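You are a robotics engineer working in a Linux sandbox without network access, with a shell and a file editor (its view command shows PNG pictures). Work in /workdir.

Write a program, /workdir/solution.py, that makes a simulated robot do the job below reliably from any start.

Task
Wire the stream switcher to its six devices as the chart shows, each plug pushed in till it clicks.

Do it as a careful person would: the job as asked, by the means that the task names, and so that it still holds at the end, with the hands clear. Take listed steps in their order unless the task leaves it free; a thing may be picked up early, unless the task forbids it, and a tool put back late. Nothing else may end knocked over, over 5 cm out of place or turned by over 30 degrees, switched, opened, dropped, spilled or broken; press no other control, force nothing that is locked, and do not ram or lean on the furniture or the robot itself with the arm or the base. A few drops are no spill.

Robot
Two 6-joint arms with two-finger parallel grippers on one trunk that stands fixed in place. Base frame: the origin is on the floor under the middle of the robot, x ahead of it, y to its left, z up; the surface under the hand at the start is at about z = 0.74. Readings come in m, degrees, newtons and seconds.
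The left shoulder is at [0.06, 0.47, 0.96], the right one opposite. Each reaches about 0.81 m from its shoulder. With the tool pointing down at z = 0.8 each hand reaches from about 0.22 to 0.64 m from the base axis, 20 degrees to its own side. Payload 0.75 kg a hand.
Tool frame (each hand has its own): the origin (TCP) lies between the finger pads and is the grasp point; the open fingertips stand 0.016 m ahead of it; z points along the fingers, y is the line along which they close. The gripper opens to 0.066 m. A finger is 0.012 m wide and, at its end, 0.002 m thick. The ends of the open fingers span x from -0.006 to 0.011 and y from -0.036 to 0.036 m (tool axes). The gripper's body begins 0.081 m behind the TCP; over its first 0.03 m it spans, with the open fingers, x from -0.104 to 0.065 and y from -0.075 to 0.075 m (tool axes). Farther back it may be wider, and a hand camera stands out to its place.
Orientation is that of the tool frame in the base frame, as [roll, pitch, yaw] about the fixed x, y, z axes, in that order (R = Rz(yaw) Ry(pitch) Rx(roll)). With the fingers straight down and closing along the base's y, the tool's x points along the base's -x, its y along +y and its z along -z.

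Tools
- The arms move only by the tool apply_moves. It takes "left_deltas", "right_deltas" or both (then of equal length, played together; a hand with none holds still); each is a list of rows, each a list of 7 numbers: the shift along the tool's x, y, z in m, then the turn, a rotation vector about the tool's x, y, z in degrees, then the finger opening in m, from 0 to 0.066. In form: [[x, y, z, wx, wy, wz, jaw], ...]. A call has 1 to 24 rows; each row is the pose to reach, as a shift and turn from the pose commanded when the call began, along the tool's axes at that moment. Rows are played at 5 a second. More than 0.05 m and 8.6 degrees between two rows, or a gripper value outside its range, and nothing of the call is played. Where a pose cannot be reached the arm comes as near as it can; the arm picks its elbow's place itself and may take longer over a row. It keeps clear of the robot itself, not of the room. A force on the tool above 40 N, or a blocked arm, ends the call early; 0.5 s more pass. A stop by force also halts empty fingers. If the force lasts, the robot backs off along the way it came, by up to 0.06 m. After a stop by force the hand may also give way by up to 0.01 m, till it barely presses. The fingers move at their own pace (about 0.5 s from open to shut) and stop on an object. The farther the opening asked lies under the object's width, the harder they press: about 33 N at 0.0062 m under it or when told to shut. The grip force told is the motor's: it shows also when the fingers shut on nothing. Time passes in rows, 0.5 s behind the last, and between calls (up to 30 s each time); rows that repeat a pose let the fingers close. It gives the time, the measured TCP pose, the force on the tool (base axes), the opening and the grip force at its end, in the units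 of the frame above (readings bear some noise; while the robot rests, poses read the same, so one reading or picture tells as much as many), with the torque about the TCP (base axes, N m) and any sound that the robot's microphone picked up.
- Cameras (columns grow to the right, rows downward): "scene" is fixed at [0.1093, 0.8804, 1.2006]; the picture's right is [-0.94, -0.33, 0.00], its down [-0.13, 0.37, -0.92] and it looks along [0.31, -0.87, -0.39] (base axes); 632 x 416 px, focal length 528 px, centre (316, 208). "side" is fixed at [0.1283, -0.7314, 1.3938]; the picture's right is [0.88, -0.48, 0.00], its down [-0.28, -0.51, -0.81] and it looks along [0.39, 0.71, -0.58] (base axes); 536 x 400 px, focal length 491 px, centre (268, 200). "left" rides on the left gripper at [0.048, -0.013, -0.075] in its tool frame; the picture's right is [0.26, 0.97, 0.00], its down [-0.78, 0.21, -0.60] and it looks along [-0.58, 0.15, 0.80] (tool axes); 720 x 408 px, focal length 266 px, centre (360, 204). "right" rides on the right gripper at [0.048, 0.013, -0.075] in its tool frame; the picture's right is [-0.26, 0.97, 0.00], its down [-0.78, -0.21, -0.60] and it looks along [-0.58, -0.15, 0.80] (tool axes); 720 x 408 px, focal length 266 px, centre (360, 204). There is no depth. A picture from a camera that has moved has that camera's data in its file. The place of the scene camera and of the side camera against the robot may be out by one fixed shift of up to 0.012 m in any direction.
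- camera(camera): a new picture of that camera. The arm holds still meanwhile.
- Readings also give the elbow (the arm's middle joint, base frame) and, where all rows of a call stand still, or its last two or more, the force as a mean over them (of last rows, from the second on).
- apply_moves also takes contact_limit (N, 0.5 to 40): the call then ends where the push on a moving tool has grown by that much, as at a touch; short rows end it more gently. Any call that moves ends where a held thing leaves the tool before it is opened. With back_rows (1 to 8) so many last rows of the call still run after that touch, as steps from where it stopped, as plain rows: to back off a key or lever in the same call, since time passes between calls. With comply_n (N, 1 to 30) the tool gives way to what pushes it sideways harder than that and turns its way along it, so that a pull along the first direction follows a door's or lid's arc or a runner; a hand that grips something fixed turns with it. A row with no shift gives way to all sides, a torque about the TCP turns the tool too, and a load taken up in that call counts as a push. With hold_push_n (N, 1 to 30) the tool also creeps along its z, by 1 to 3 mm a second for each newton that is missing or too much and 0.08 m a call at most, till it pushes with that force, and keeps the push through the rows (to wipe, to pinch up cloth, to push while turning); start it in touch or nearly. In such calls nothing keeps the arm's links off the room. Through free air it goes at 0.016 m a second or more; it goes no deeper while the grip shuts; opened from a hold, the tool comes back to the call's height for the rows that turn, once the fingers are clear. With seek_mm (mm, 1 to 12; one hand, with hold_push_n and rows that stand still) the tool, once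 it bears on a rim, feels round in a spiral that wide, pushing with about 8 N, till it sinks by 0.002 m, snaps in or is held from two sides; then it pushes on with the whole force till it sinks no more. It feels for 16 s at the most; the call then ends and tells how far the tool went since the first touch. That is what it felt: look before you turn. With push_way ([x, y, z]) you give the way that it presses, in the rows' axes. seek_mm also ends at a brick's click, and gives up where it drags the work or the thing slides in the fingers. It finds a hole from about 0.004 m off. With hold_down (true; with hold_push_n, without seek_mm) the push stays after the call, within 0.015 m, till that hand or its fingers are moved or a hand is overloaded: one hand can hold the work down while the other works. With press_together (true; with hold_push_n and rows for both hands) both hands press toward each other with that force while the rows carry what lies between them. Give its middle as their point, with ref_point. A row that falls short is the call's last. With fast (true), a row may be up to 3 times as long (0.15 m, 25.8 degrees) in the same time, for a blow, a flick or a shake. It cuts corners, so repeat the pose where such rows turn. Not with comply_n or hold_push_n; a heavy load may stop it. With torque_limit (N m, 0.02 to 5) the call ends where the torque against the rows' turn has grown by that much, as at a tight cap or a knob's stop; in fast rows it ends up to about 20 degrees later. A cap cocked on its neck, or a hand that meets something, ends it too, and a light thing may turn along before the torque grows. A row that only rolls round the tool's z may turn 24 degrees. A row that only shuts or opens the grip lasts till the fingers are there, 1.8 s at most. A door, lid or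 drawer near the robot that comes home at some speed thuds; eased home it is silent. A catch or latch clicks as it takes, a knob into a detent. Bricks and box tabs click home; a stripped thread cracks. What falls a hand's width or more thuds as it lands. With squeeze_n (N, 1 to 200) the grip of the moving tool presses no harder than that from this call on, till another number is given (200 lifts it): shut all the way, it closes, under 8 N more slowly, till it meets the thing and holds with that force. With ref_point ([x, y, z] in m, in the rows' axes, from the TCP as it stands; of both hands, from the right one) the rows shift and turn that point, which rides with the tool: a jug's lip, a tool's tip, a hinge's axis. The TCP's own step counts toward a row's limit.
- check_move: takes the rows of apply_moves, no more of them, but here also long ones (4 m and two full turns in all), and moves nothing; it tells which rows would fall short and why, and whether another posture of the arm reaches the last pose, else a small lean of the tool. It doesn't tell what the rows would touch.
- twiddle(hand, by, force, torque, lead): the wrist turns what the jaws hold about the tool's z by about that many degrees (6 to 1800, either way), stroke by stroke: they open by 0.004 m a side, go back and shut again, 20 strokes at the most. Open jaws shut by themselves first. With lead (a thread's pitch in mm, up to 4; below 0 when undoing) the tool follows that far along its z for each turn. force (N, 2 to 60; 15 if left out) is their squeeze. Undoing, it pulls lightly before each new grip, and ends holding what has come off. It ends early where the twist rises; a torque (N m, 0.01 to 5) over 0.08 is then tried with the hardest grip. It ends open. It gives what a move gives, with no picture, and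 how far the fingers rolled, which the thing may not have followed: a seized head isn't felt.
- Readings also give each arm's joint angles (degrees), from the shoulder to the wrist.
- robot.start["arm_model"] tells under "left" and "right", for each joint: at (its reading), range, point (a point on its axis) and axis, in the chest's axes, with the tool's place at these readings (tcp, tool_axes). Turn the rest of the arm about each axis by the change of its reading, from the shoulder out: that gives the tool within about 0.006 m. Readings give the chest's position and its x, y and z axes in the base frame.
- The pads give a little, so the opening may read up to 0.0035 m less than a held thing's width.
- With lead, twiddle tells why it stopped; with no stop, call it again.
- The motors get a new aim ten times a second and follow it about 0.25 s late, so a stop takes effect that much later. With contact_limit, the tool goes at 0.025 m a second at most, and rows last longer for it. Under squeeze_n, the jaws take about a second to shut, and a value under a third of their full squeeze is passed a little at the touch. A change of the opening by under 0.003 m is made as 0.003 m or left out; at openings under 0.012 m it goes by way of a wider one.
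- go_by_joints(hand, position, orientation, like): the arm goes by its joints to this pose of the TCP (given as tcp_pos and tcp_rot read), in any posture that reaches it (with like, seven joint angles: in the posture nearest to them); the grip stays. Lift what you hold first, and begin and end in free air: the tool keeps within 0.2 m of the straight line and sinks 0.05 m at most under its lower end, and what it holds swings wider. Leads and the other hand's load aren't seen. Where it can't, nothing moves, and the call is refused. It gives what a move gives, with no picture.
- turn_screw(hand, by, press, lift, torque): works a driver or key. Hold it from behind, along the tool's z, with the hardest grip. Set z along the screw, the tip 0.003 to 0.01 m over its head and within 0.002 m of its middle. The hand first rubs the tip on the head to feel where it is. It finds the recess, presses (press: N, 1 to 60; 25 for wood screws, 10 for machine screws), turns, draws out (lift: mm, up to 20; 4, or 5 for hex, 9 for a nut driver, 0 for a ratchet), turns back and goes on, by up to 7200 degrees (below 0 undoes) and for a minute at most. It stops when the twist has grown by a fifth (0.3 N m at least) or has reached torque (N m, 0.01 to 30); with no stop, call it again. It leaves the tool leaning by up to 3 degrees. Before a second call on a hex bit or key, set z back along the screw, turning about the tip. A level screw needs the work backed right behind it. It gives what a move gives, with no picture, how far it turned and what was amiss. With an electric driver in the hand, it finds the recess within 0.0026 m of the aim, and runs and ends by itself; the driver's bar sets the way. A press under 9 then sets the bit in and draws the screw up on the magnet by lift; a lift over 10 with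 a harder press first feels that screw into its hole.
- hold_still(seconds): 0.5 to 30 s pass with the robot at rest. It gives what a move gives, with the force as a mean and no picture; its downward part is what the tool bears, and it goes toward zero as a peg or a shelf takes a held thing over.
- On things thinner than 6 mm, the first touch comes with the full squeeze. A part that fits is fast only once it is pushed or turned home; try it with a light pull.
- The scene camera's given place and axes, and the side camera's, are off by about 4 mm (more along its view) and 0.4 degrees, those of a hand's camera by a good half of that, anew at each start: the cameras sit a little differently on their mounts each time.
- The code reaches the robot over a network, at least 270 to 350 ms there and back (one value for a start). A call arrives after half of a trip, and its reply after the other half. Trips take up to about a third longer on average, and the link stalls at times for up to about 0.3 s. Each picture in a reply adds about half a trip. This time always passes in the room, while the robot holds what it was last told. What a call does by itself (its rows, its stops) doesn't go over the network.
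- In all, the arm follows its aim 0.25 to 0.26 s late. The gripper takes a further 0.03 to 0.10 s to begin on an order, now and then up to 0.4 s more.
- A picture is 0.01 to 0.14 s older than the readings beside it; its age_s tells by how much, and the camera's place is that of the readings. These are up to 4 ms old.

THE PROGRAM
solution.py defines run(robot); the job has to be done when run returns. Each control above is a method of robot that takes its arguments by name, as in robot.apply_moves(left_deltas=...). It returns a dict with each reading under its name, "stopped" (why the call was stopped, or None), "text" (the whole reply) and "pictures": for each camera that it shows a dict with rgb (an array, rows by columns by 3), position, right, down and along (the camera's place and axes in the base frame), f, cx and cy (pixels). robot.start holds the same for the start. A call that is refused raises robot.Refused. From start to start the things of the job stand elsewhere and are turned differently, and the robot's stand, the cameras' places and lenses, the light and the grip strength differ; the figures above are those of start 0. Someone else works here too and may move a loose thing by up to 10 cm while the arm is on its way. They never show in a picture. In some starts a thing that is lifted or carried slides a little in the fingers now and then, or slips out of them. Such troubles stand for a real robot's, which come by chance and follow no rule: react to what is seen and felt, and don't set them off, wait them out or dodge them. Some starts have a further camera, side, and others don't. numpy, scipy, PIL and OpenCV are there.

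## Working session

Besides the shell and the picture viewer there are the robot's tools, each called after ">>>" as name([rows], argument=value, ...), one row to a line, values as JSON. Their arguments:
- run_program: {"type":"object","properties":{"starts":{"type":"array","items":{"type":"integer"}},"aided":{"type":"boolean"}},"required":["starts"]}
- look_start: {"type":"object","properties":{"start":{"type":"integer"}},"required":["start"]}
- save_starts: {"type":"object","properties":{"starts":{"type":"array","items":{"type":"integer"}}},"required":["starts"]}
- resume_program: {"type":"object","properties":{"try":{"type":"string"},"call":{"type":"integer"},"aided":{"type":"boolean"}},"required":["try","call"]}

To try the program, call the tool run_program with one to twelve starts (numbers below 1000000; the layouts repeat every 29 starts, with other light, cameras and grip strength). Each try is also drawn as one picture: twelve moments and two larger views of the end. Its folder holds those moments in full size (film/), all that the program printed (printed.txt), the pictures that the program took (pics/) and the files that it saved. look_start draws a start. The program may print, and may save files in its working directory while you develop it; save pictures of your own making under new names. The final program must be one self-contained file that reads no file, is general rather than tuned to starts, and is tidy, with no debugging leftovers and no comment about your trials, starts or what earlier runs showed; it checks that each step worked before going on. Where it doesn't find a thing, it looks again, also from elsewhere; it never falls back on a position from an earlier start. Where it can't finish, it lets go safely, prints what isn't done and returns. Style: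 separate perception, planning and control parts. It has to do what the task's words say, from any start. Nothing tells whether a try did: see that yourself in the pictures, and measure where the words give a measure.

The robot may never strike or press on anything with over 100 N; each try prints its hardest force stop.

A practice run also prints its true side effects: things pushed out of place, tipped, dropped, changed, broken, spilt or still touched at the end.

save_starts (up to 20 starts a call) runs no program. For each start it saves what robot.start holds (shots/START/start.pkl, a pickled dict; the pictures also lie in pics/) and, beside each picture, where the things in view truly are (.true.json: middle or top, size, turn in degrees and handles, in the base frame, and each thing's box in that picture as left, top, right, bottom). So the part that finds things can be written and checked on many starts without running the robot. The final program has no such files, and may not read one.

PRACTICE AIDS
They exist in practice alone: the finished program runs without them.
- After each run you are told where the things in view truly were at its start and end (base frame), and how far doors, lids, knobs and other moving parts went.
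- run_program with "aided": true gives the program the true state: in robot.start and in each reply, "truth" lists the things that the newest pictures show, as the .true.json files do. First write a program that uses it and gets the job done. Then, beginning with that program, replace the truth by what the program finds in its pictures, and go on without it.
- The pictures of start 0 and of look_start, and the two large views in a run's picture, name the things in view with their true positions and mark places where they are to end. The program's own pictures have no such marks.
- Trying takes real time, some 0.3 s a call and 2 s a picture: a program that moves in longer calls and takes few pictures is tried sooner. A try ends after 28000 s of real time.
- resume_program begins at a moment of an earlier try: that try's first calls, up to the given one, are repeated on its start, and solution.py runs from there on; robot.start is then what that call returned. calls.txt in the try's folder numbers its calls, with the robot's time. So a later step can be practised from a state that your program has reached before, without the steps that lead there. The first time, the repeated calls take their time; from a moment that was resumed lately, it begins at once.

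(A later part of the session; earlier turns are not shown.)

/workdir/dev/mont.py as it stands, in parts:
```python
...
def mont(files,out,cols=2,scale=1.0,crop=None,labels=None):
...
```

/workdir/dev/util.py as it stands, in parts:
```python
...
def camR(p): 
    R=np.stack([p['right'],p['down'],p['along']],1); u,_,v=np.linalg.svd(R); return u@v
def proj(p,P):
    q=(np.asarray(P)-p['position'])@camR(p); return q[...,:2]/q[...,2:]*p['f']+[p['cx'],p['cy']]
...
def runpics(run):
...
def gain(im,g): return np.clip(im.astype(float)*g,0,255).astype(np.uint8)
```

View /workdir/view/a.png

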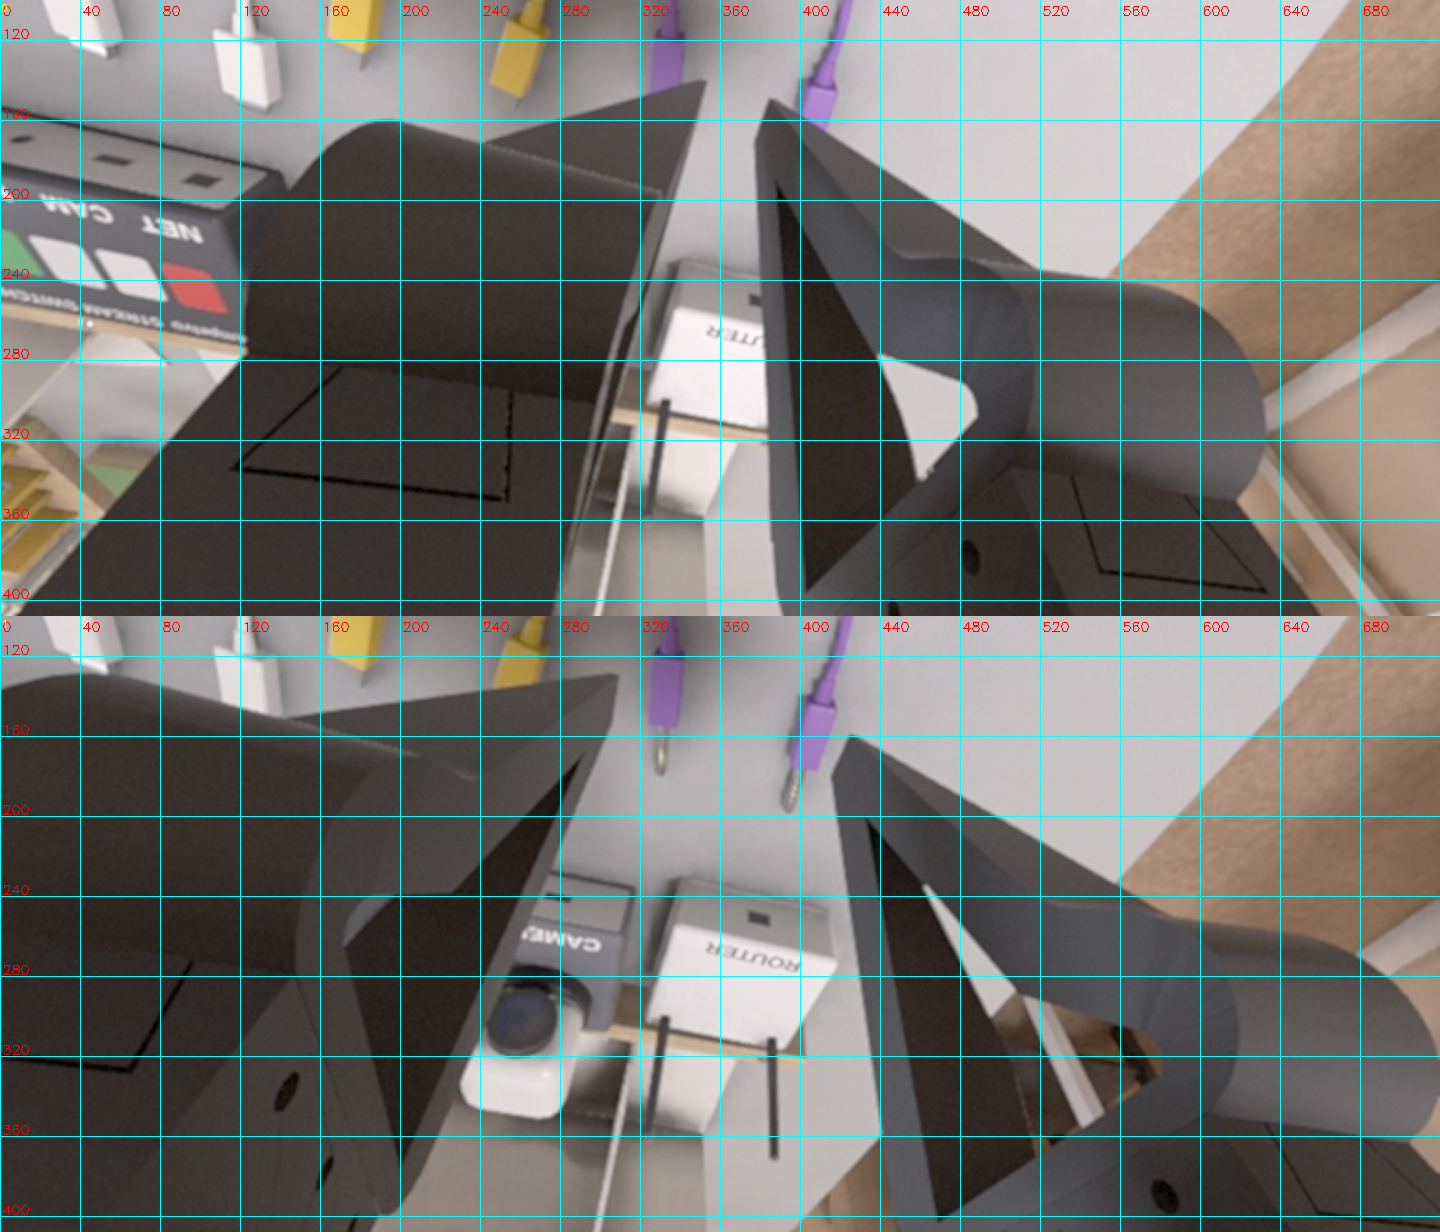

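```bash
cd /workdir/dev && python3 - <<'E'
import numpy as np
from scipy.optimize import least_squares
np.set_printoptions(precision=4,suppress=True)
c=np.array([0.04744,-0.01291,-0.07551]); R=np.array([[0.2541, 0.9672, 0.0001], [-0.7761, 0.204, -0.5967], [-0.5771, 0.1515, 0.8025]])
def pr(P): q=R@(P-c); return q[:2]/q[2]*266+[360,204]
def tri(obs):
    f=lambda x:np.concatenate([pr(np.array([x[0],s*(j/2+x[1])+0,x[2]]))-uv for s,j,uv in obs])
    r=least_squares(f,[0,0,0.0]); print(r.x,r.fun.round(1))
a,b=0.0119,0.0449
tri([(-1,a,(351.5,140.5)),(-1,b,(308.5,130))]); tri([(1,a,(385.5,149.5)),(1,b,(424.5,160))])
tri([(1,a,(377.5,171)),(1,b,(415.5,180))]); tri([(1,a,(386,368)),(1,b,(440,360))])
print('hump'); tri([(-1,a,(195,159)),(-1,b,(45,128))]); tri([(-1,a,(331,196)),(-1,b,(210,170))]);tri([(1,a,(518,235)),(1,b,(587,250))]); tri([(1,a,(618,349)),(1,b,(706,362))]); tri([(1,a,(570,243)),(1,b,(655,260))]); tri([(1,a,(633,310)),(1,b,(722,325))])
tri([(1,a,(451,230)),(1,b,(522,243))])
E
```

```text
[ 0.0067 -0.0004  0.0207] [-0.   0.1  0.  -0.1]
[0.0063 0.0022 0.0207] [-0.1  0.4  0.1 -0.4]
[-0.0027  0.0016  0.0191] [-0.   0.1  0.  -0.1]
[-0.0307  0.0097 -0.0406] [ 0.8 -7.  -0.9  7.3]
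hump
[ 0.0271  0.0232 -0.0452] [-0.2  0.7  0.1 -0.6]
[ 0.0253  0.0054 -0.0442] [ 0.  -0.2 -0.   0.2]
[ 0.0199  0.0211 -0.0365] [-0.   0.2  0.  -0.2]
[ 0.0185  0.0273 -0.0572] [ 0. -0. -0.  0.]
[ 0.0272  0.0203 -0.0459] [ 0.1 -0.6 -0.1  0.6]
[ 0.024   0.0272 -0.0542] [ 0.1 -0.4 -0.1  0.4]
[ 0.0168  0.0084 -0.035 ] [ 0.2 -0.8 -0.2  0.8]
```

```bash
cd /workdir/dev && cat > vis0.py <<'E'
import numpy as np, cv2
from scipy.spatial.transform import Rotation as Rot
from util import *
TABLE=0.74
def rotv(w): return Rot.from_rotvec(w).as_matrix()
def rz(a): c,s=np.cos(a),np.sin(a); return np.array([[c,-s,0],[s,c,0],[0,0,1.]])
FINGER=[np.array([(0.005,0,0.018),(0.005,0.002,0.018),(-0.004,0,0.017),(-0.004,0.002,0.017),(0.019,0.003,-0.04),(0.020,0.022,-0.04),(-0.03,0.006,-0.042),(-0.03,0.022,-0.042)]),
        np.array([(0.026,0.004,-0.045),(0.027,0.023,-0.046),(0.027,0.027,-0.051),(0.024,0.028,-0.056),(0.018,0.028,-0.059),(0.0,0.004,-0.05),(0.0,0.028,-0.05)]),
        np.array([(0.018,0.028,-0.058),(0.018,0.004,-0.058),(0.018,0.028,-0.075),(0.018,0.004,-0.075),(-0.03,0.006,-0.042),(-0.03,0.028,-0.075),(-0.03,0.006,-0.075)])]
def finger_mask(p,margin=7,off=np.zeros(3)):
    Rt=Rot.from_euler('xyz',p['rot'],degrees=True).as_matrix()
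    m=np.zeros(p['rgb'].shape[:2],np.uint8)
    for s in (1,-1):
        for part in FINGER:
            P=(part+[0,p['jaw']/2,0])*[1,s,1]-off
            uv=proj(p,P@Rt.T+p['tcp'])
            cv2.fillConvexPoly(m,cv2.convexHull(np.round(uv).astype(np.int32)),1)
    return cv2.dilate(m,cv2.getStructuringElement(cv2.MORPH_ELLIPSE,(2*margin+1,)*2))>0 if margin else m>0
def sample(img,uv):
    uv=np.asarray(uv,np.float32)-0.5; sh=uv.shape[:-1]
    x=np.clip(uv[...,0],0,img.shape[1]-1.001); y=np.clip(uv[...,1],0,img.shape[0]-1.001)
    i=y.astype(int); j=x.astype(int); a=y-i; b=x-j
    if img.ndim==3: a=a[...,None]; b=b[...,None]
    return (img[i,j]*(1-b)+img[i,j+1]*b)*(1-a)+(img[i+1,j]*(1-b)+img[i+1,j+1]*b)*a
def holes(p):
    g=cv2.GaussianBlur(p['rgb'].astype(np.float32).mean(2),(0,0),0.6)
    bg=cv2.morphologyEx(g,cv2.MORPH_CLOSE,cv2.getStructuringElement(cv2.MORPH_ELLIPSE,(21,21)))
    out=[]
    for th in (0.8,0.68,0.55):
        n,lab,st,cen=cv2.connectedComponentsWithStats((g<th*bg).astype(np.uint8))
        for k in range(1,n):
            x,y,w,h,a=st[k]
            if a<3 or a>900 or x<3 or y<3 or x+w>g.shape[1]-3 or y+h>g.shape[0]-3: continue
            if any(np.hypot(*(cen[k]+.5-o[0]))<3 for o in out): continue
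            sl=np.s_[y-3:y+h+3,x-3:x+w+3]; m=(lab[sl]==k).astype(np.uint8)
            ring=(cv2.dilate(m,np.ones((7,7),np.uint8))>0)&(cv2.dilate(m,np.ones((3,3),np.uint8))==0)
            r=g[sl][ring]; lo,mid,hi=np.percentile(r,[10,50,90]); core=g[sl][m>0].min()
            if lo<0.8*mid or hi>1.25*mid or core>0.7*mid or mid<25 or p['mask'][int(cen[k][1]),int(cen[k][0])]: continue
            wgt=np.clip((mid-g[sl])/(mid*0.7),0,1)*cv2.dilate(m,np.ones((3,3),np.uint8))
            out.append((cen[k]+.5,wgt.sum()))
    return out
if __name__=='__main__':
    from mont import mont
    ims=[]
    for run,idx in (('006_start1',(4,8,19,28,32,46)),('006_start2',(4,8,30)),('006_start15',(2,9,28))):
        P=runpics(run)
        for i in idx:
            p=P[i]; p['mask']=finger_mask(p,0); im=gain(p['rgb'],1.3)
            cv2.drawContours(im,cv2.findContours(p['mask'].astype(np.uint8),cv2.RETR_LIST,1)[0],-1,(0,255,0),1)
            for c,a in holes(p): cv2.circle(im,tuple(int(v) for v in c),int(np.sqrt(a))+4,(255,0,255),1)
            ims.append(im)
    mont(ims,'../view/a.png',3,0.8)
E
python3 vis0.py
```

```text
(no output)
```

View /workdir/view/a.png

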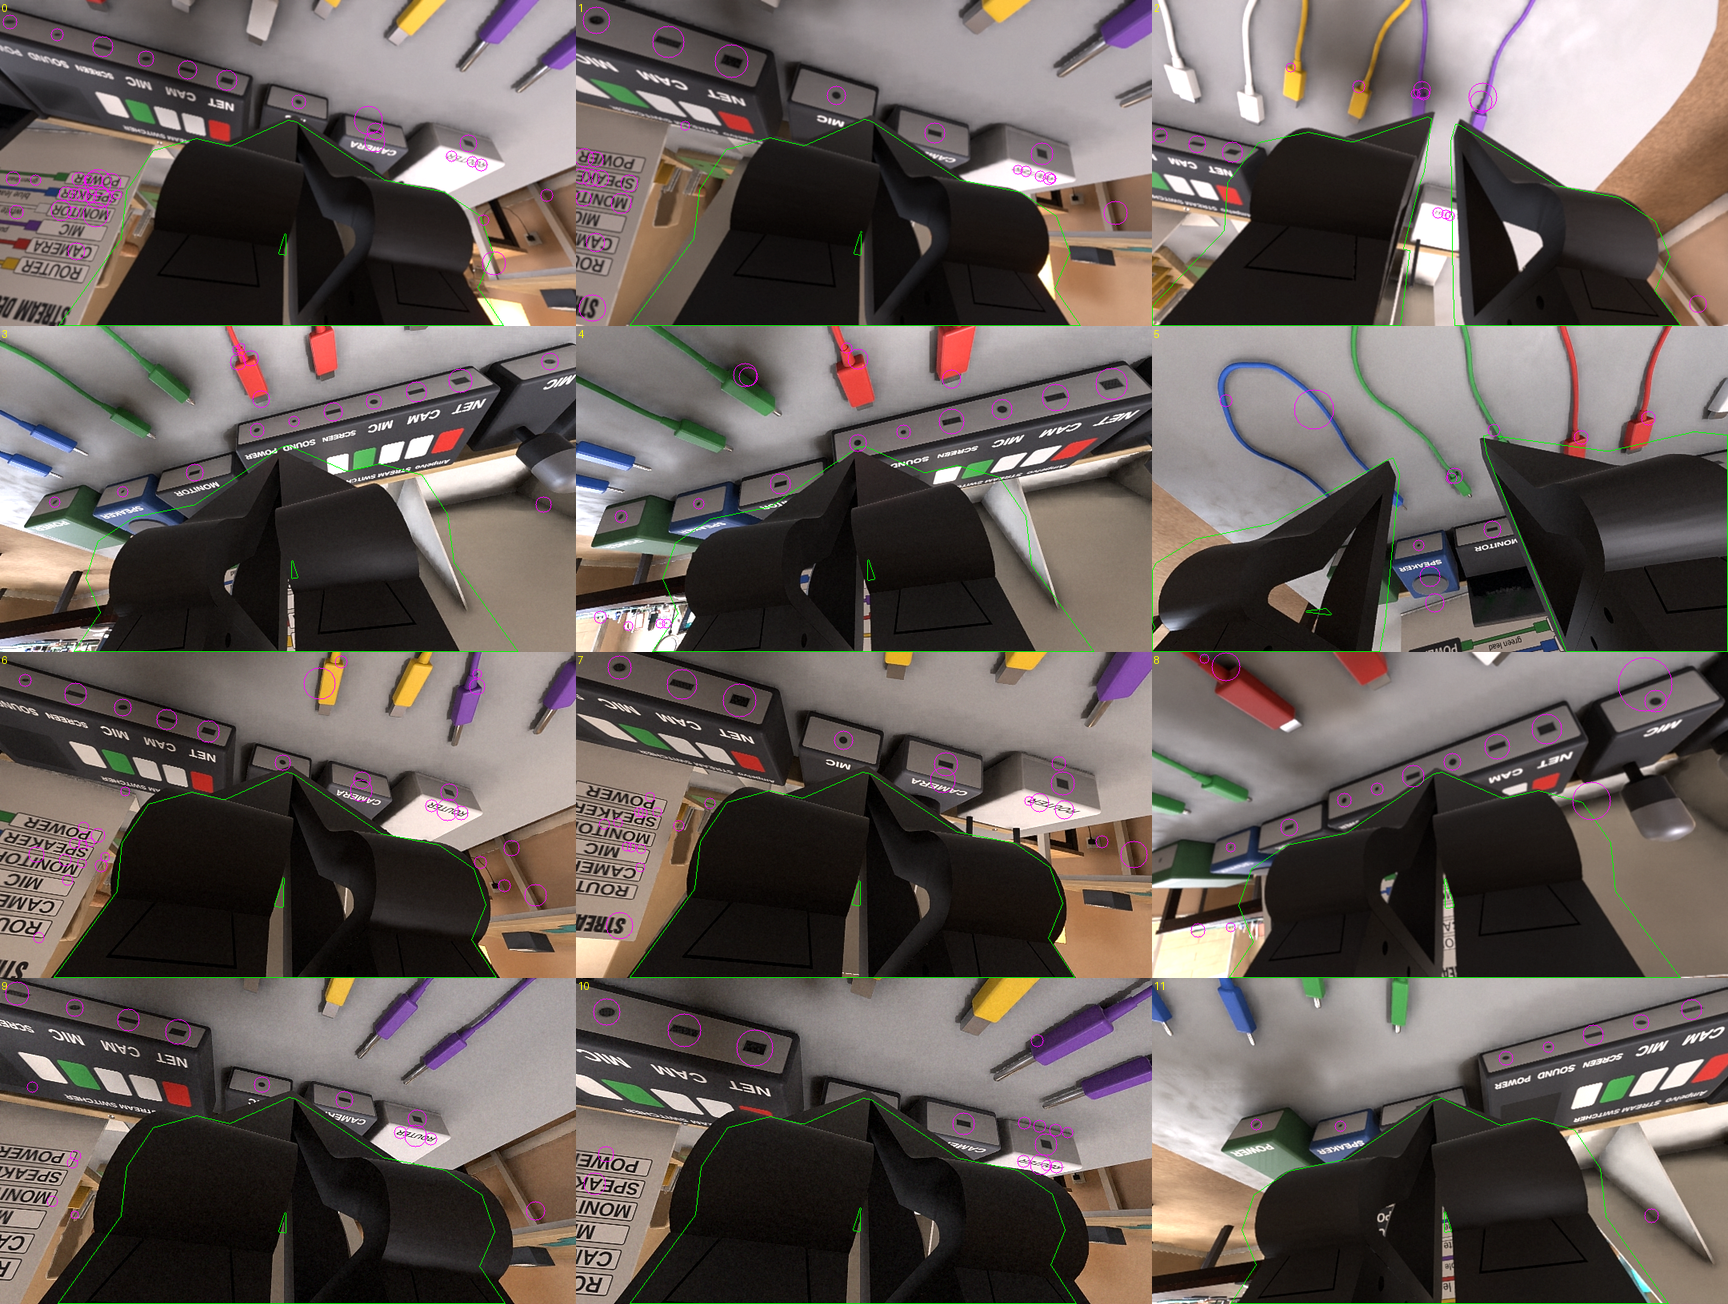

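```bash
cd /workdir/dev && cat > ba.py <<'E'
from vis0 import *
import sys
from scipy.optimize import least_squares
from scipy.sparse import lil_matrix
np.set_printoptions(precision=4,suppress=True,linewidth=200)
DIM=dict(sw=0.258,router=0.088,camera=0.084,mic=0.069,monitor=0.104,speaker=0.074,power=0.069,ph=0.030,pitch=0.044,
         net_w=0.012,net_h=0.0095,hd_w=0.0145,hd_h=0.0055,jack=0.0068,mini=0.004,dc=0.006,pz=0.0,f=266.,bias=0.0,swoff=0.0)
ZC=0.758
NOM=dict(sw=(0,0),router=(0.025,0.415),camera=(0.025,0.30),mic=(0.025,0.195),monitor=(0.025,-0.205),speaker=(0.025,-0.32),power=(0.02,-0.42))
KIND=dict(router=['net'],camera=['hd'],mic=['jack'],monitor=['hd'],speaker=['mini'],power=['dc'],sw=['net','hd','jack','hd','mini','dc'])
def porty(d,k,D): return (2.5-k)*D['pitch']+D['swoff'] if d=='sw' else 0.
def area(kind,D=DIM): return D[kind+'_w']*D[kind+'_h'] if kind in('net','hd') else np.pi/4*D[kind]**2
def rect(w,h,nw,nh,m):
    a=np.linspace(-1,1,nw)*(w/2-m); b=np.linspace(-1,1,nh)*(h/2-m)
    P=[(y,s*h/2) for s in(1,-1) for y in a]+[(s*w/2,z) for s in(1,-1) for z in b]
    N=[(0,s) for s in(1,-1) for y in a]+[(s,0) for s in(1,-1) for z in b]
    return np.array(P),np.array(N,float)
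def model(d,D):
    P,N=rect(D[d],D['ph'],int(DIM0[d]/0.005),8,0.003); pol=[-np.ones(len(P))]; P=[P];N=[N]
    for k,kind in enumerate(KIND[d]):
        if kind in('net','hd'): p,n=rect(D[kind+'_w'],D[kind+'_h'],5,3,0.0018)
        else: a=np.arange(10)*np.pi/5; n=np.c_[np.cos(a),np.sin(a)]; p=n*D[kind]/2
        P.append(p+[porty(d,k,D),D['pz']]); N.append(n); pol.append(np.ones(len(p)))
    P=np.vstack(P);N=np.vstack(N)
    return np.c_[0*P[:,0],P[:,0],P[:,1]+ZC], np.c_[0*N[:,0],-N[:,1],N[:,0]], np.c_[0*N[:,0],N], np.concatenate(pol)
DIM0=dict(DIM)
def cam(p,e): return rotv(e[3:])@camR(p), p['position']+e[:3]
def pr(R,t,P,f=266.): q=(P-t)@R; return q[...,:2]/q[...,2:]*f+[360,204]
def place(P,pose): return P@rz(pose[2]).T+[pose[0],pose[1],0]
def measure(p,e,d,pose,D,L):
    R,t=cam(p,e); P,T,N,pol=model(d,D); W=place(P,pose); uv=pr(R,t,W,D['f'])
    tg=pr(R,t,place(P+1e-4*T,pose),D['f'])-uv; tg/=np.linalg.norm(tg,axis=1,keepdims=True)
    n=np.c_[-tg[:,1],tg[:,0]]; n*=np.sign(((pr(R,t,place(P+1e-4*N,pose),D['f'])-uv)*n).sum(1))[:,None]
    ok=(uv[:,0]>4)&(uv[:,0]<716)&(uv[:,1]>4)&(uv[:,1]<404)&((W-t)@R[:,2]>0.03)
    ok&=sample(p['mask'].astype(np.float32),uv)<0.01
    if d=='router': ok&=pol>0
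    s=np.arange(-L-1,L+1.01,0.25)
    prof=np.mean([sample(p['g'],uv[:,None]+s[None,:,None]*n[:,None]+k*tg[:,None]) for k in(-1,0,1)],0)
    g=(prof[:,8:]-prof[:,:-8])*pol[:,None]/(prof[:,8:]+prof[:,:-8]+10); s=s[4:-4]
    g2=(prof[:,8:]-prof[:,:-8])*pol[:,None]
    k=np.argmax(g2*np.exp(-0.5*(s/L)**2),1); i=np.arange(len(k))
    wgt=np.clip(g2-0.6*g2[i,k][:,None],0,None)*(abs(s-s[k][:,None])<1.6); off=(wgt*s).sum(1)/(wgt.sum(1)+1e-9)
    good=ok&(g[i,k]>0.06)&(abs(off)<L-0.3)
    return dict(d=d,idx=np.where(good)[0],m=(uv+off[:,None]*n)[good],n=n[good],nvis=ok.sum(),pol=pol[good])
def resid(p,e,ms,poses,D,mods=None):
    R,t=cam(p,e)
    return np.concatenate([((pr(R,t,place((mods[m['d']] if mods else model(m['d'],D)[0])[m['idx']],poses[m['d']]),D['f'])-m['m'])*m['n']).sum(1)+D['bias']*m['pol'] for m in ms]+[np.zeros(0)])
def fit(p,e0,se,poses,sp,names,Ls=(6,4,2.5,2),D=DIM):
    e=e0.copy(); poses=dict(poses); p0=np.concatenate([poses[d] for d in names]); x=np.r_[e,p0]; x0=x.copy(); sg=np.r_[se,np.concatenate([sp[d] for d in names])]
    mods={d:model(d,D)[0] for d in names}
    un=lambda x:{d:x[6+3*i:9+3*i] for i,d in enumerate(names)}
    for L in Ls:
        ms=[measure(p,x[:6],d,un(x)[d],D,L) for d in names]
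        f=lambda x:resid(p,x[:6],ms,un(x),D,mods)
        for it in range(2):
            r=f(x); J=np.stack([(f(x+1e-6*v)-r)/1e-6 for v in np.eye(len(x))],1); w=1/(1+(r/(L/4))**2)/0.5**2
            x=x-np.linalg.solve(J.T@(J*w[:,None])+np.diag(sg**-2.),J.T@(w*r)+(x-x0)/sg**2)
    q={m['d']:((abs(resid(p,x[:6],[m],un(x),D,mods))<0.7).sum(),m['nvis']) for m in ms}
    poses.update(un(x)); return x[:6],poses,q
def cands(p,e):
    R,t=cam(p,e); out=[]
    for c,a in p['holes']:
        d=R@np.r_[(c-[360,204])/266,1]
        if d[2]>-0.15: continue
        k=(ZC-t[2])/d[2]; X=t+k*d
        if 0.42<X[0]<0.75: out.append((X[0],X[1],a*(k/266)**2/abs(d[0])))
    return np.array(out).reshape(-1,3)
def find_sw(p):
    C=cands(p,np.zeros(6)); best=(0,None)
    for i in range(len(C)):
        for j in range(len(C)):
            for gap in(2,3,4,5):
                st=(C[j,:2]-C[i,:2])/gap
                if not(0.032<-st[1]<0.06 and abs(st[0])<0.3*abs(st[1])): continue
                for a in range(6-gap):
                    sc=0
                    for k in range(6):
                        X=C[i,:2]+(k-a)*st; la=np.log(C[:,2]/area(KIND['sw'][k])/(st@st/0.044**2))
                        sc+=np.max(np.exp(-0.5*(((C[:,:2]-X)**2).sum(1)/0.005**2+(la/0.6)**2)))
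                    if sc>best[0]: best=(sc,C[i,:2]+(2.5-a)*st,st)
    return best
def process(run):
    P=[p for p in runpics(run) if p['hand'] in('left','right')]
    for p in P: p['mask']=finger_mask(p,10); p['g']=p['rgb'].astype(np.float32).mean(2); p['holes']=holes(p); p['e']=None; p['sw']=find_sw(p)
    p=max(P,key=lambda p:p['sw'][0]); sc,c,st=p['sw']
    poses={'sw':np.r_[c,np.arctan2(st[0],-st[1])]}
    SE=np.r_[[0.01]*3,[0.05]*3]; tight=np.array([1e-5]*3); loose=np.array([0.005,0.005,0.08])
    def lock(p,poses):
        # coarse lock: try every hole as every known port, by a pure turn of the camera
        R,t=cam(p,np.zeros(6)); W=np.array([place(np.array([0,porty(d,k,DIM),ZC]),poses[d]) for d in poses for k in range(len(KIND[d]))])
        U=W-t; U/=np.linalg.norm(U,axis=1,keepdims=True); H=np.array([R@np.r_[(c-[360,204])/266,1] for c,a in p['holes']]); H/=np.linalg.norm(H,axis=1,keepdims=True)
        hyp=[]
        for i in range(len(U)):
            for j in range(len(H)):
                if U[i]@H[j]<np.cos(0.16): continue
                w=np.cross(H[j],U[i]); H2=H@rotv(w).T; dist=np.linalg.norm(U[:,None]-H2[None],axis=2)
                hyp.append((np.exp(-0.5*(dist.min(1)/0.035)**2).sum()-3*np.linalg.norm(w),w,dist))
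        res=[]
        for sc,w,dist in sorted(hyp,key=lambda a:-a[0])[:5]:
            I=np.where(dist.min(1)<0.08)[0]; uv=np.array([p['holes'][j][0] for j in dist.argmin(1)[I]])
            e=least_squares(lambda e:np.r_[(pr(*cam(p,e),W[I])-uv).ravel(),e/SE],np.r_[0,0,0,w],loss='soft_l1').x
            e,_,q=fit(p,e,SE,poses,{d:tight for d in poses},list(poses)); res.append((sum(a for a,b in q.values()),sum(b for a,b in q.values()),e))
        if res:
            a,b,e=max(res,key=lambda a:a[0])
            if a>45 and a>0.7*b: return e
    for rnd in range(4):
        for p in sorted(P,key=lambda p:-p['sw'][0]):
            if p['e'] is None and p['holes']: p['e']=lock(p,poses)
            if p['e'] is None: continue
            C=cands(p,p['e'])
            for d in NOM:
                if d in poses or not len(C): continue
                for c in C:
                    if abs(c[0]-poses['sw'][0]-NOM[d][0])<0.055 and abs(c[1]-poses['sw'][1]-NOM[d][1])<0.03 and abs(np.log(c[2]/area(KIND[d][0])))<0.6:
                        ps=dict(poses); ps[d]=np.r_[c[:2],0]
                        e,ps,q=fit(p,p['e'],SE,ps,{k:(loose if k==d else tight) for k in ps},list(ps))
                        if q[d][0]>(0.75*len(model(d,DIM)[0]) if d!='router' else 13): poses=ps; break
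    P=[p for p in P if p['e'] is not None]
    print(run,len(P),{d:v.round(3).tolist() for d,v in poses.items()},flush=True)
    return P,poses
if __name__=='__main__':
    out={}
    for run in sys.argv[1:]:
        P,poses=process(run)
        pickle.dump((P,poses),open(f'/tmp/ba_{run}.pkl','wb'))
E
time (OMP_NUM_THREADS=1 python3 ba.py 006_start1 004_start0 & OMP_NUM_THREADS=1 python3 ba.py 006_start2 006_start15; wait)
```

```text
006_start2 26 {'sw': [0.564, -0.058, 0.075], 'mic': [0.566, 0.14, 0.079], 'monitor': [0.597, -0.268, 0.062], 'speaker': [0.605, -0.383, 0.067], 'camera': [0.553, 0.244, 0.061], 'power': [0.58, -0.486, 0.079]}
006_start1 20 {'sw': [0.543, -0.042, -0.014], 'camera': [0.565, 0.262, 0.032], 'mic': [0.549, 0.15, 0.004], 'monitor': [0.585, -0.252, 0.021], 'speaker': [0.589, -0.364, 0.032], 'power': [0.577, -0.466, 0.055], 'router': [0.543, 0.383, 0.046]}
004_start0 11 {'sw': [0.536, 0.065, 0.033], 'router': [0.522, 0.482, 0.001], 'camera': [0.538, 0.367, 0.018], 'mic': [0.532, 0.261, 0.088], 'monitor': [0.56, -0.14, 0.035]}
006_start15 20 {'sw': [0.544, 0.051, -0.005], 'speaker': [0.582, -0.272, -0.012], 'router': [0.592, 0.455, 0.026], 'camera': [0.586, 0.349, -0.034], 'mic': [0.59, 0.246, -0.009], 'monitor': [0.581, -0.162, 0.007], 'power': [0.544, -0.365, 0.005]}
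real	1m13.652s
user	2m6.242s
sys	0m0.573s
```

```bash
cd /workdir/dev && cat > ba2.py <<'E'
from ba import *
runs=['006_start1','006_start2','006_start15','004_start0']
data=[pickle.load(open(f'/tmp/ba_{r}.pkl','rb')) for r in runs]
D=dict(DIM); keys=[k for k in D if k not in('pitch','bias')]
SE=np.r_[[0.02]*3,[0.1]*3]
bias={(r,h):0. for r in range(4) for h in('left','right')}
for L in (5,4,3,2.5,2,2):
    # linearise, eliminate the cameras
    gi={k:i for i,k in enumerate(keys)}; n=len(gi)
    for r,(P,poses) in enumerate(data):
        for d in poses: gi[r,d]=n; n+=3
    for k in bias: gi[k]=n; n+=1
    A=np.zeros((n,n)); b=np.zeros(n); back_=[]; allr=[]
    mods={d:model(d,D)[0] for d in NOM}; Dk={k:{**D,k:D[k]+(1e-6 if k!='f' else 1e-3)} for k in keys}; mk={k:{d:model(d,Dk[k])[0] for d in NOM} for k in keys}
    for r,(P,poses) in enumerate(data):
        for p in P:
            ms=[measure(p,p['e'],d,poses[d],D,L) for d in poses]; pol=np.concatenate([m['pol'] for m in ms])
            r0=resid(p,p['e'],ms,poses,D,mods); J=np.zeros((len(r0),n))
            for k in keys: J[:,gi[k]]=(resid(p,p['e'],ms,poses,Dk[k],mk[k])-r0)/(Dk[k][k]-D[k])
            for d in poses:
                for i in range(3): J[:,gi[r,d]+i]=(resid(p,p['e'],ms,{**poses,d:poses[d]+1e-6*np.eye(3)[i]},D,mods)-r0)/1e-6
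            J[:,gi[r,p['hand']]]=pol
            Je=np.stack([(resid(p,p['e']+1e-6*v,ms,poses,D,mods)-r0)/1e-6 for v in np.eye(6)],1)
            r0=r0+bias[r,p['hand']]*pol; w=1/(1+(r0/(L/5))**2)/0.3**2; allr.append(r0)
            E=np.linalg.inv(Je.T@(Je*w[:,None])+np.diag(SE**-2)); B=J.T@(Je*w[:,None]); ge=Je.T@(w*r0)+p['e']/SE**2
            A+=J.T@(J*w[:,None])-B@E@B.T; b+=J.T@(w*r0)-B@E@ge; back_.append((p,E,B,ge)); p['cov']=E; p['n']=len(r0)
    A+=np.eye(n)*1e-2
    for k in bias: A[gi[k],gi[k]]+=1e4; b[gi[k]]+=1e4*bias[k]
    dx=-np.linalg.solve(A,b)
    for k in keys: D[k]+=dx[gi[k]]
    for k in bias: bias[k]+=dx[gi[k]]
    for r,(P,poses) in enumerate(data):
        for d in poses: poses[d]=poses[d]+dx[gi[r,d]:gi[r,d]+3]
    for p,E,B,ge in back_: p['e']=p['e']-E@(ge+B.T@dx)
    a=np.concatenate(allr); print(L,len(a),np.median(abs(a)).round(3))
print({k:round(v*(1000 if k!='f' else 1),2) for k,v in D.items()}); print({k:round(v,2) for k,v in bias.items()})
pickle.dump((data,D),open('/tmp/ba_all.pkl','wb'))
for r,(P,poses) in enumerate(data[:2]):
    print(runs[r],{d:v.round(3).tolist() for d,v in poses.items()})
    for p in P: print(p['hand'][0],p['tcp'].round(3),(p['e'][:3]*1000).round(1),np.degrees(p['e'][3:]).round(2),p['n'],(np.sqrt(np.diag(p['cov']))*np.r_[[1000]*3,[57.3]*3]).round(1))
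E
python3 ba2.py | sed 's/np.float64//g'
```

```text
5 14900 0.264
4 15205 0.325
3 15217 0.115
2.5 15196 0.079
2 15193 0.077
2 15228 0.075
{'sw': (263.99), 'router': (88.0), 'camera': (81.31), 'mic': (70.43), 'monitor': (109.02), 'speaker': (75.74), 'power': (67.17), 'ph': (34.03), 'pitch': 44.0, 'net_w': (13.76), 'net_h': (9.42), 'hd_w': (15.9), 'hd_h': (5.99), 'jack': (7.54), 'mini': (4.45), 'dc': (6.52), 'pz': (-0.27), 'f': (264.14), 'bias': 0.0, 'swoff': (0.02)}
{(0, 'left'): (-0.03), (0, 'right'): (0.01), (1, 'left'): (0.03), (1, 'right'): (-0.04), (2, 'left'): (0.04), (2, 'right'): (-0.01), (3, 'left'): (0.02), (3, 'right'): (-0.01)}
006_start1 {'sw': [0.542, -0.057, -0.031], 'camera': [0.567, 0.246, 0.014], 'mic': [0.55, 0.138, -0.013], 'monitor': [0.579, -0.272, 0.011], 'speaker': [0.58, -0.388, 0.011], 'power': [0.568, -0.49, 0.002], 'router': [0.55, 0.367, -0.037]}
l [0.462 0.355 0.903] [-8.  20.6  6.2] [-0.99 -2.34 -1.4 ] 134 [0.6 0.5 0.6 0.1 0.1 0.1]
l [0.456 0.242 0.9  ] [-7.6 13.7  3.8] [-1.56 -1.66 -1.86] 218 [0.4 0.2 0.4 0.  0.1 0. ]
l [0.458 0.181 0.9  ] [-6.4 10.9  3.5] [-1.67 -1.23 -2.12] 258 [0.4 0.2 0.3 0.  0.1 0. ]
l [0.458 0.121 0.901] [-3.9 10.2  2.2] [-2.1  -0.81 -2.68] 277 [0.4 0.3 0.3 0.1 0.1 0. ]
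l [0.459 0.062 0.903] [-4.6  6.7  3.2] [-1.86 -0.65 -2.81] 357 [0.3 0.1 0.2 0.  0.1 0. ]
l [0.378 0.297 0.897] [ 0.2 16.3 -0.5] [-3.42 -1.5  -2.18] 109 [3.3 0.7 1.5 0.2 0.3 0.2]
l [0.378 0.299 0.897] [ 9.9 17.3 -4.7] [-4.19 -0.66 -2.89] 82 [9.8 0.9 3.3 0.6 0.9 0.6]
l [0.377 0.299 0.897] [-5.7 12.4  9.1] [-2.5  -0.95 -0.99] 71 [1.5 4.6 1.4 0.5 0.3 0.6]
r [ 0.456 -0.358  0.9  ] [  3.5 -13.    2.2] [ 1.63  0.21 -0.19] 206 [0.3 0.3 0.3 0.  0.1 0. ]
r [ 0.458 -0.301  0.899] [  3.3 -11.1   2.1] [ 1.65  0.52 -0.06] 257 [0.3 0.2 0.2 0.  0.1 0. ]
r [ 0.457 -0.242  0.898] [ 2.8 -9.   1.9] [1.63 0.74 0.09] 284 [0.3 0.2 0.2 0.  0.1 0. ]
r [ 0.457 -0.182  0.9  ] [ 2.2 -6.8  2.2] [1.58 0.96 0.25] 349 [0.3 0.1 0.2 0.  0.1 0. ]
r [ 0.457 -0.124  0.899] [ 1.6 -4.3  2.2] [1.54 1.14 0.45] 402 [0.2 0.1 0.2 0.  0.1 0. ]
r [ 0.459 -0.063  0.898] [ 1.2 -1.9  2.5] [1.46 1.34 0.69] 432 [0.2 0.1 0.2 0.  0.1 0. ]
r [ 0.449 -0.089  0.827] [ 1.9 -2.9 -2.1] [1.17 1.55 0.33] 123 [0.5 0.5 0.4 0.1 0.2 0.1]
r [ 0.478 -0.336  0.841] [  4.9 -15.2  -1.7] [ 1.29  0.19 -0.61] 229 [0.2 0.1 0.2 0.  0.1 0. ]
r [ 0.379 -0.298  0.896] [  0.6 -11.4   4.2] [2.09 0.52 0.01] 113 [5.  1.3 2.2 0.4 0.5 0.4]
r [ 0.38  -0.298  0.896] [  1.1 -10.5   4.8] [ 1.99  0.71 -0.08] 65 [1.7 1.1 1.4 0.1 0.4 0.1]
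r [ 0.379 -0.298  0.896] [  1.  -10.1   4. ] [ 1.97  0.55 -0.18] 95 [1.4 3.2 1.1 0.4 0.3 0.4]
r [ 0.379 -0.299  0.896] [  1.9 -11.7   6. ] [2.18 0.91 0.05] 126 [0.9 1.4 0.9 0.2 0.2 0.2]
006_start2 {'sw': [0.556, -0.06, 0.004], 'mic': [0.571, 0.139, 0.006], 'monitor': [0.572, -0.275, 0.003], 'speaker': [0.573, -0.39, 0.001], 'camera': [0.565, 0.244, 0.006], 'power': [0.545, -0.49, -0.002]}
l [0.461 0.358 0.896] [-0.8 17.6  2.6] [-0.06 -0.42  1.36] 114 [0.9 0.5 0.7 0.1 0.2 0.1]
l [0.458 0.302 0.9  ] [-0.8 13.9  2.6] [-0.06 -0.49  1.41] 149 [0.6 0.5 0.5 0.1 0.1 0.1]
l [0.459 0.242 0.901] [ 0.1 10.6  1.7] [-0.08 -0.5   1.39] 183 [0.5 0.4 0.4 0.1 0.1 0.1]
l [0.457 0.183 0.902] [0.6 8.2 0.8] [-0.22 -0.5   1.29] 223 [0.4 0.3 0.3 0.  0.1 0. ]
l [0.458 0.123 0.902] [1.5 6.  0.3] [-0.36 -0.47  1.18] 263 [0.3 0.2 0.3 0.  0.1 0. ]
l [0.461 0.062 0.902] [1.4 3.2 0. ] [-0.44 -0.54  1.14] 310 [0.3 0.2 0.3 0.  0.1 0. ]
l [0.469 0.028 0.848] [ 2.1  1.6 -1.3] [-0.69 -0.13  0.95] 299 [0.2 0.1 0.3 0.  0.1 0. ]
l [0.476 0.148 0.851] [ 1.3  6.5 -0.9] [-0.63 -0.02  0.98] 211 [0.2 0.2 0.3 0.  0.1 0. ]
l [0.456 0.336 0.831] [-2.1 16.4 -0.9] [-0.58 -0.36  1.07] 70 [0.7 0.5 0.6 0.1 0.2 0.1]
l [0.47  0.122 0.842] [ 1.6  5.7 -1.5] [-0.66 -0.05  0.94] 224 [0.2 0.1 0.3 0.  0.1 0. ]
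l [0.47  0.116 0.847] [ 1.4  5.2 -1.4] [-0.69 -0.04  0.94] 236 [0.2 0.1 0.3 0.  0.1 0. ]
l [0.466 0.119 0.841] [ 1.3  5.4 -1.3] [-0.69 -0.05  0.94] 224 [0.2 0.1 0.3 0.  0.1 0. ]
l [0.379 0.297 0.896] [-0.8 12.2  1.1] [ 0.33 -0.13  1.4 ] 76 [2.3 1.4 1.5 0.2 0.3 0.3]
l [0.38  0.297 0.896] [-19.7  10.    6.3] [ 1.85 -1.77  3.13] 37 [14.3  8.6  6.   1.3  1.4  1.4]
r [ 0.456 -0.358  0.899] [  0.8 -13.9   3.9] [ 2.24  0.8  -3.2 ] 213 [0.3 0.3 0.3 0.  0.1 0. ]
r [ 0.457 -0.3    0.898] [  1.1 -12.    3.6] [ 2.24  1.1  -3.09] 239 [0.3 0.2 0.3 0.  0.1 0. ]
r [ 0.457 -0.243  0.898] [  0.5 -10.3   3.8] [ 2.15  1.3  -3.  ] 275 [0.3 0.2 0.3 0.  0.1 0. ]
r [ 0.457 -0.182  0.9  ] [ 0.2 -8.2  4.2] [ 2.11  1.5  -2.82] 337 [0.3 0.2 0.2 0.  0.1 0. ]
r [ 0.458 -0.122  0.898] [ 0.  -5.7  5. ] [ 2.04  1.76 -2.64] 385 [0.3 0.1 0.2 0.  0.1 0. ]
r [ 0.459 -0.062  0.899] [-0.  -3.   5.6] [ 1.95  1.99 -2.35] 408 [0.3 0.1 0.2 0.  0.1 0. ]
r [ 0.468 -0.218  0.837] [ 1.3 -9.5 -0.1] [ 1.89  0.94 -3.45] 128 [0.3 0.2 0.4 0.  0.1 0. ]
r [ 0.381 -0.296  0.898] [  6.7 -14.6   1.7] [ 2.71  1.76 -2.14] 101 [6.2 2.  2.3 0.5 0.6 0.5]
r [ 0.38  -0.296  0.899] [ -1.  -11.8   5. ] [ 2.04  1.16 -2.84] 70 [1.2 1.8 1.3 0.2 0.2 0.2]
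r [ 0.38  -0.297  0.899] [  0.1 -10.    6.5] [ 1.82  1.45 -3.05] 58 [2.8 4.2 1.4 0.5 0.4 0.6]
r [ 0.38  -0.296  0.899] [  1.6 -11.4   7. ] [ 1.94  1.75 -2.9 ] 101 [1.4 2.2 1.  0.3 0.3 0.3]
r [ 0.38  -0.296  0.899] [  1.5 -11.9   7.2] [ 2.02  1.77 -2.88] 117 [1.3 2.1 0.9 0.3 0.2 0.3]
```

```bash
cd /workdir/dev && python3 - <<'E'
import re
s=open('ba.py').read()
s=re.sub(r"DIM=dict\(.*?swoff=0.0\)","DIM=dict(sw=0.252,router=0.084,camera=0.0776,mic=0.0672,monitor=0.104,speaker=0.0723,power=0.0641,ph=0.0325,pitch=0.042,\n net_w=0.0131,net_h=0.009,hd_w=0.0152,hd_h=0.0057,jack=0.0072,mini=0.00425,dc=0.0062,pz=0.0,f=266.,bias=0.0,swoff=0.0)",s,flags=re.S)
s=s.replace("ZC=0.758","ZC=0.760").replace("0.044","0.042")
s=re.sub(r"NOM=dict.*","NOM=dict(sw=(0,0),router=(0.015,0.40),camera=(0.015,0.29),mic=(0.015,0.188),monitor=(0.015,-0.205),speaker=(0.015,-0.315),power=(0.01,-0.412))",s)
s=s.replace("if a>45 and a>0.7*b: return e","if a>45 and a>0.6*b: return e")
open('ba.py','w').write(s)
s=open('ba2.py').read()
s=s.replace("keys=[k for k in D if k not in('pitch','bias')]","keys=[k for k in D if k not in('pitch','bias','f')]")
s=s.replace("for k in bias: gi[k]=n; n+=1","for k in bias: gi[k]=n; n+=2")
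s=s.replace("bias={(r,h)","F={(r,h):266. for r in range(4) for h in('left','right')}\nbias={(r,h)")
s=s.replace("            ms=[measure","            D['f']=F[r,p['hand']]\n            for k in keys: Dk[k]['f']=D['f']\n            ms=[measure")
s=s.replace("            J[:,gi[r,p['hand']]]=pol","            J[:,gi[r,p['hand']]]=pol; J[:,gi[r,p['hand']]+1]=(resid(p,p['e'],ms,poses,{**D,'f':D['f']+1e-3},mods)-r0)/1e-3")
s=s.replace("for k in bias: bias[k]+=dx[gi[k]]","for k in bias: bias[k]+=dx[gi[k]]; F[k]+=dx[gi[k]+1]")
s=s.replace("pickle.dump((data,D)","print({k:round(v,1) for k,v in F.items()})\npickle.dump((data,D,F)").replace("data[:2]","data[:0]")
open('ba2.py','w').write(s)
E
(OMP_NUM_THREADS=1 python3 ba.py 006_start1 004_start0 & OMP_NUM_THREADS=1 python3 ba.py 006_start2 006_start15; wait); python3 ba2.py | sed 's/np.float64//g'
```

```text
006_start2 41 {'sw': [0.55, -0.056, 0.087], 'speaker': [0.593, -0.368, 0.086], 'power': [0.573, -0.465, 0.078], 'monitor': [0.583, -0.259, 0.086], 'camera': [0.535, 0.233, 0.086], 'mic': [0.549, 0.134, 0.08]}
006_start1 45 {'sw': [0.541, -0.043, -0.009], 'router': [0.54, 0.357, -0.023], 'camera': [0.559, 0.245, 0.03], 'mic': [0.546, 0.143, 0.002], 'monitor': [0.581, -0.248, 0.033], 'speaker': [0.585, -0.358, 0.031], 'power': [0.575, -0.456, 0.017]}
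004_start0 20 {'sw': [0.534, 0.065, 0.033], 'router': [0.521, 0.469, -0.033], 'camera': [0.535, 0.354, 0.031], 'mic': [0.53, 0.253, 0.077], 'monitor': [0.556, -0.14, 0.029], 'power': [0.549, -0.346, -0.036], 'speaker': [0.56, -0.249, 0.033]}
006_start15 31 {'sw': [0.544, 0.056, -0.007], 'speaker': [0.578, -0.26, -0.016], 'power': [0.544, -0.351, -0.036], 'router': [0.589, 0.447, -0.01], 'camera': [0.583, 0.343, -0.021], 'mic': [0.586, 0.244, -0.022], 'monitor': [0.58, -0.15, -0.014]}
5 28617 0.115
4 28576 0.135
3 28602 0.079
2.5 28592 0.078
2 28579 0.077
2 28573 0.076
{'sw': (251.96), 'router': (84.0), 'camera': (77.55), 'mic': (67.19), 'monitor': (104.01), 'speaker': (72.33), 'power': (64.22), 'ph': (32.44), 'pitch': 42.0, 'net_w': (12.98), 'net_h': (8.88), 'hd_w': (15.08), 'hd_h': (5.65), 'jack': (7.13), 'mini': (4.16), 'dc': (6.23), 'pz': (-0.19), 'f': (263.38), 'bias': 0.0, 'swoff': (0.07)}
{(0, 'left'): (-0.06), (0, 'right'): (0.05), (1, 'left'): (0.05), (1, 'right'): (-0.07), (2, 'left'): (0.05), (2, 'right'): (-0.0), (3, 'left'): (0.02), (3, 'right'): (-0.01)}
{(0, 'left'): (263.1), (0, 'right'): (265.5), (1, 'left'): (264.2), (1, 'right'): (266.0), (2, 'left'): (265.1), (2, 'right'): (265.2), (3, 'left'): (265.3), (3, 'right'): (263.4)}
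```

```bash
cd /workdir/dev && python3 - <<'E'
s=open('ba.py').read()
s=s.replace("def pr(R,t,P,f=266.): q=(P-t)@R; return q[...,:2]/q[...,2:]*f+[360,204]",
"""def pr(R,t,P,f=266.):
    q=(P-t)@R; x=q[...,:2]/q[...,2:]
    if np.ndim(f): return x*(1+1e-2*f[1]*(x**2).sum(-1,keepdims=True))*[f[0],f[0]+f[4]]+[360+f[2],204+f[3]]
    return x*f+[360,204]""")
open('ba.py','w').write(s)
s=open('ba2.py').read()
s=s.replace("n+=2","n+=6").replace("(r,h):266.","(r,h):np.array([266.,0,0,0,0])")
s=s.replace("J[:,gi[r,p['hand']]+1]=(resid(p,p['e'],ms,poses,{**D,'f':D['f']+1e-3},mods)-r0)/1e-3","J[:,gi[r,p['hand']]+1:gi[r,p['hand']]+6]=np.stack([(resid(p,p['e'],ms,poses,{**D,'f':D['f']+1e-3*v},mods)-r0)/1e-3 for v in np.eye(5)],1)")
s=s.replace("F[k]+=dx[gi[k]+1]","F[k]=F[k]+dx[gi[k]+1:gi[k]+6]").replace("{k:round(v,1) for k,v in F.items()}","*[(k,v.round(2)) for k,v in F.items()],sep='\\n'").replace("for k,v in D.items()}","for k,v in D.items() if k!='f'}").replace('ba_all','ba_all3')
open('ba3.py','w').write(s)
E
python3 ba3.py | sed 's/np.float64//g'
```

```text
5 28617 0.115
4 28591 0.136
3 28610 0.076
2.5 28602 0.075
2 28595 0.074
2 28589 0.074
{'sw': (251.91), 'router': (84.0), 'camera': (77.7), 'mic': (67.2), 'monitor': (104.11), 'speaker': (72.57), 'power': (64.57), 'ph': (32.54), 'pitch': 42.0, 'net_w': (12.99), 'net_h': (8.91), 'hd_w': (15.09), 'hd_h': (5.67), 'jack': (7.14), 'mini': (4.17), 'dc': (6.24), 'pz': (-0.18), 'bias': 0.0, 'swoff': (0.06)}
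{(0, 'left'): (-0.06), (0, 'right'): (0.04), (1, 'left'): (0.04), (1, 'right'): (-0.06), (2, 'left'): (0.05), (2, 'right'): (-0.0), (3, 'left'): (0.02), (3, 'right'): (-0.01)}
((0, 'left'), array([264.05,  -0.22,  -1.39,  -3.1 ,  -1.87]))
((0, 'right'), array([267.79,  -0.17,  -0.97,  -1.49,  -1.64]))
((1, 'left'), array([264.18,  -0.26,  -0.26,  -1.13,  -2.15]))
((1, 'right'), array([264.32,  -0.15,   0.04,  -1.13,   0.47]))
((2, 'left'), array([267.09,  -0.16,   0.73,  -1.79,  -2.05]))
((2, 'right'), array([265.74,  -0.13,  -1.44,  -2.55,  -1.02]))
((3, 'left'), array([266.61,  -0.09,  -0.86,  -2.47,  -1.63]))
((3, 'right'), array([264.  ,  -0.42,   0.49,  -3.17,  -1.36]))
```

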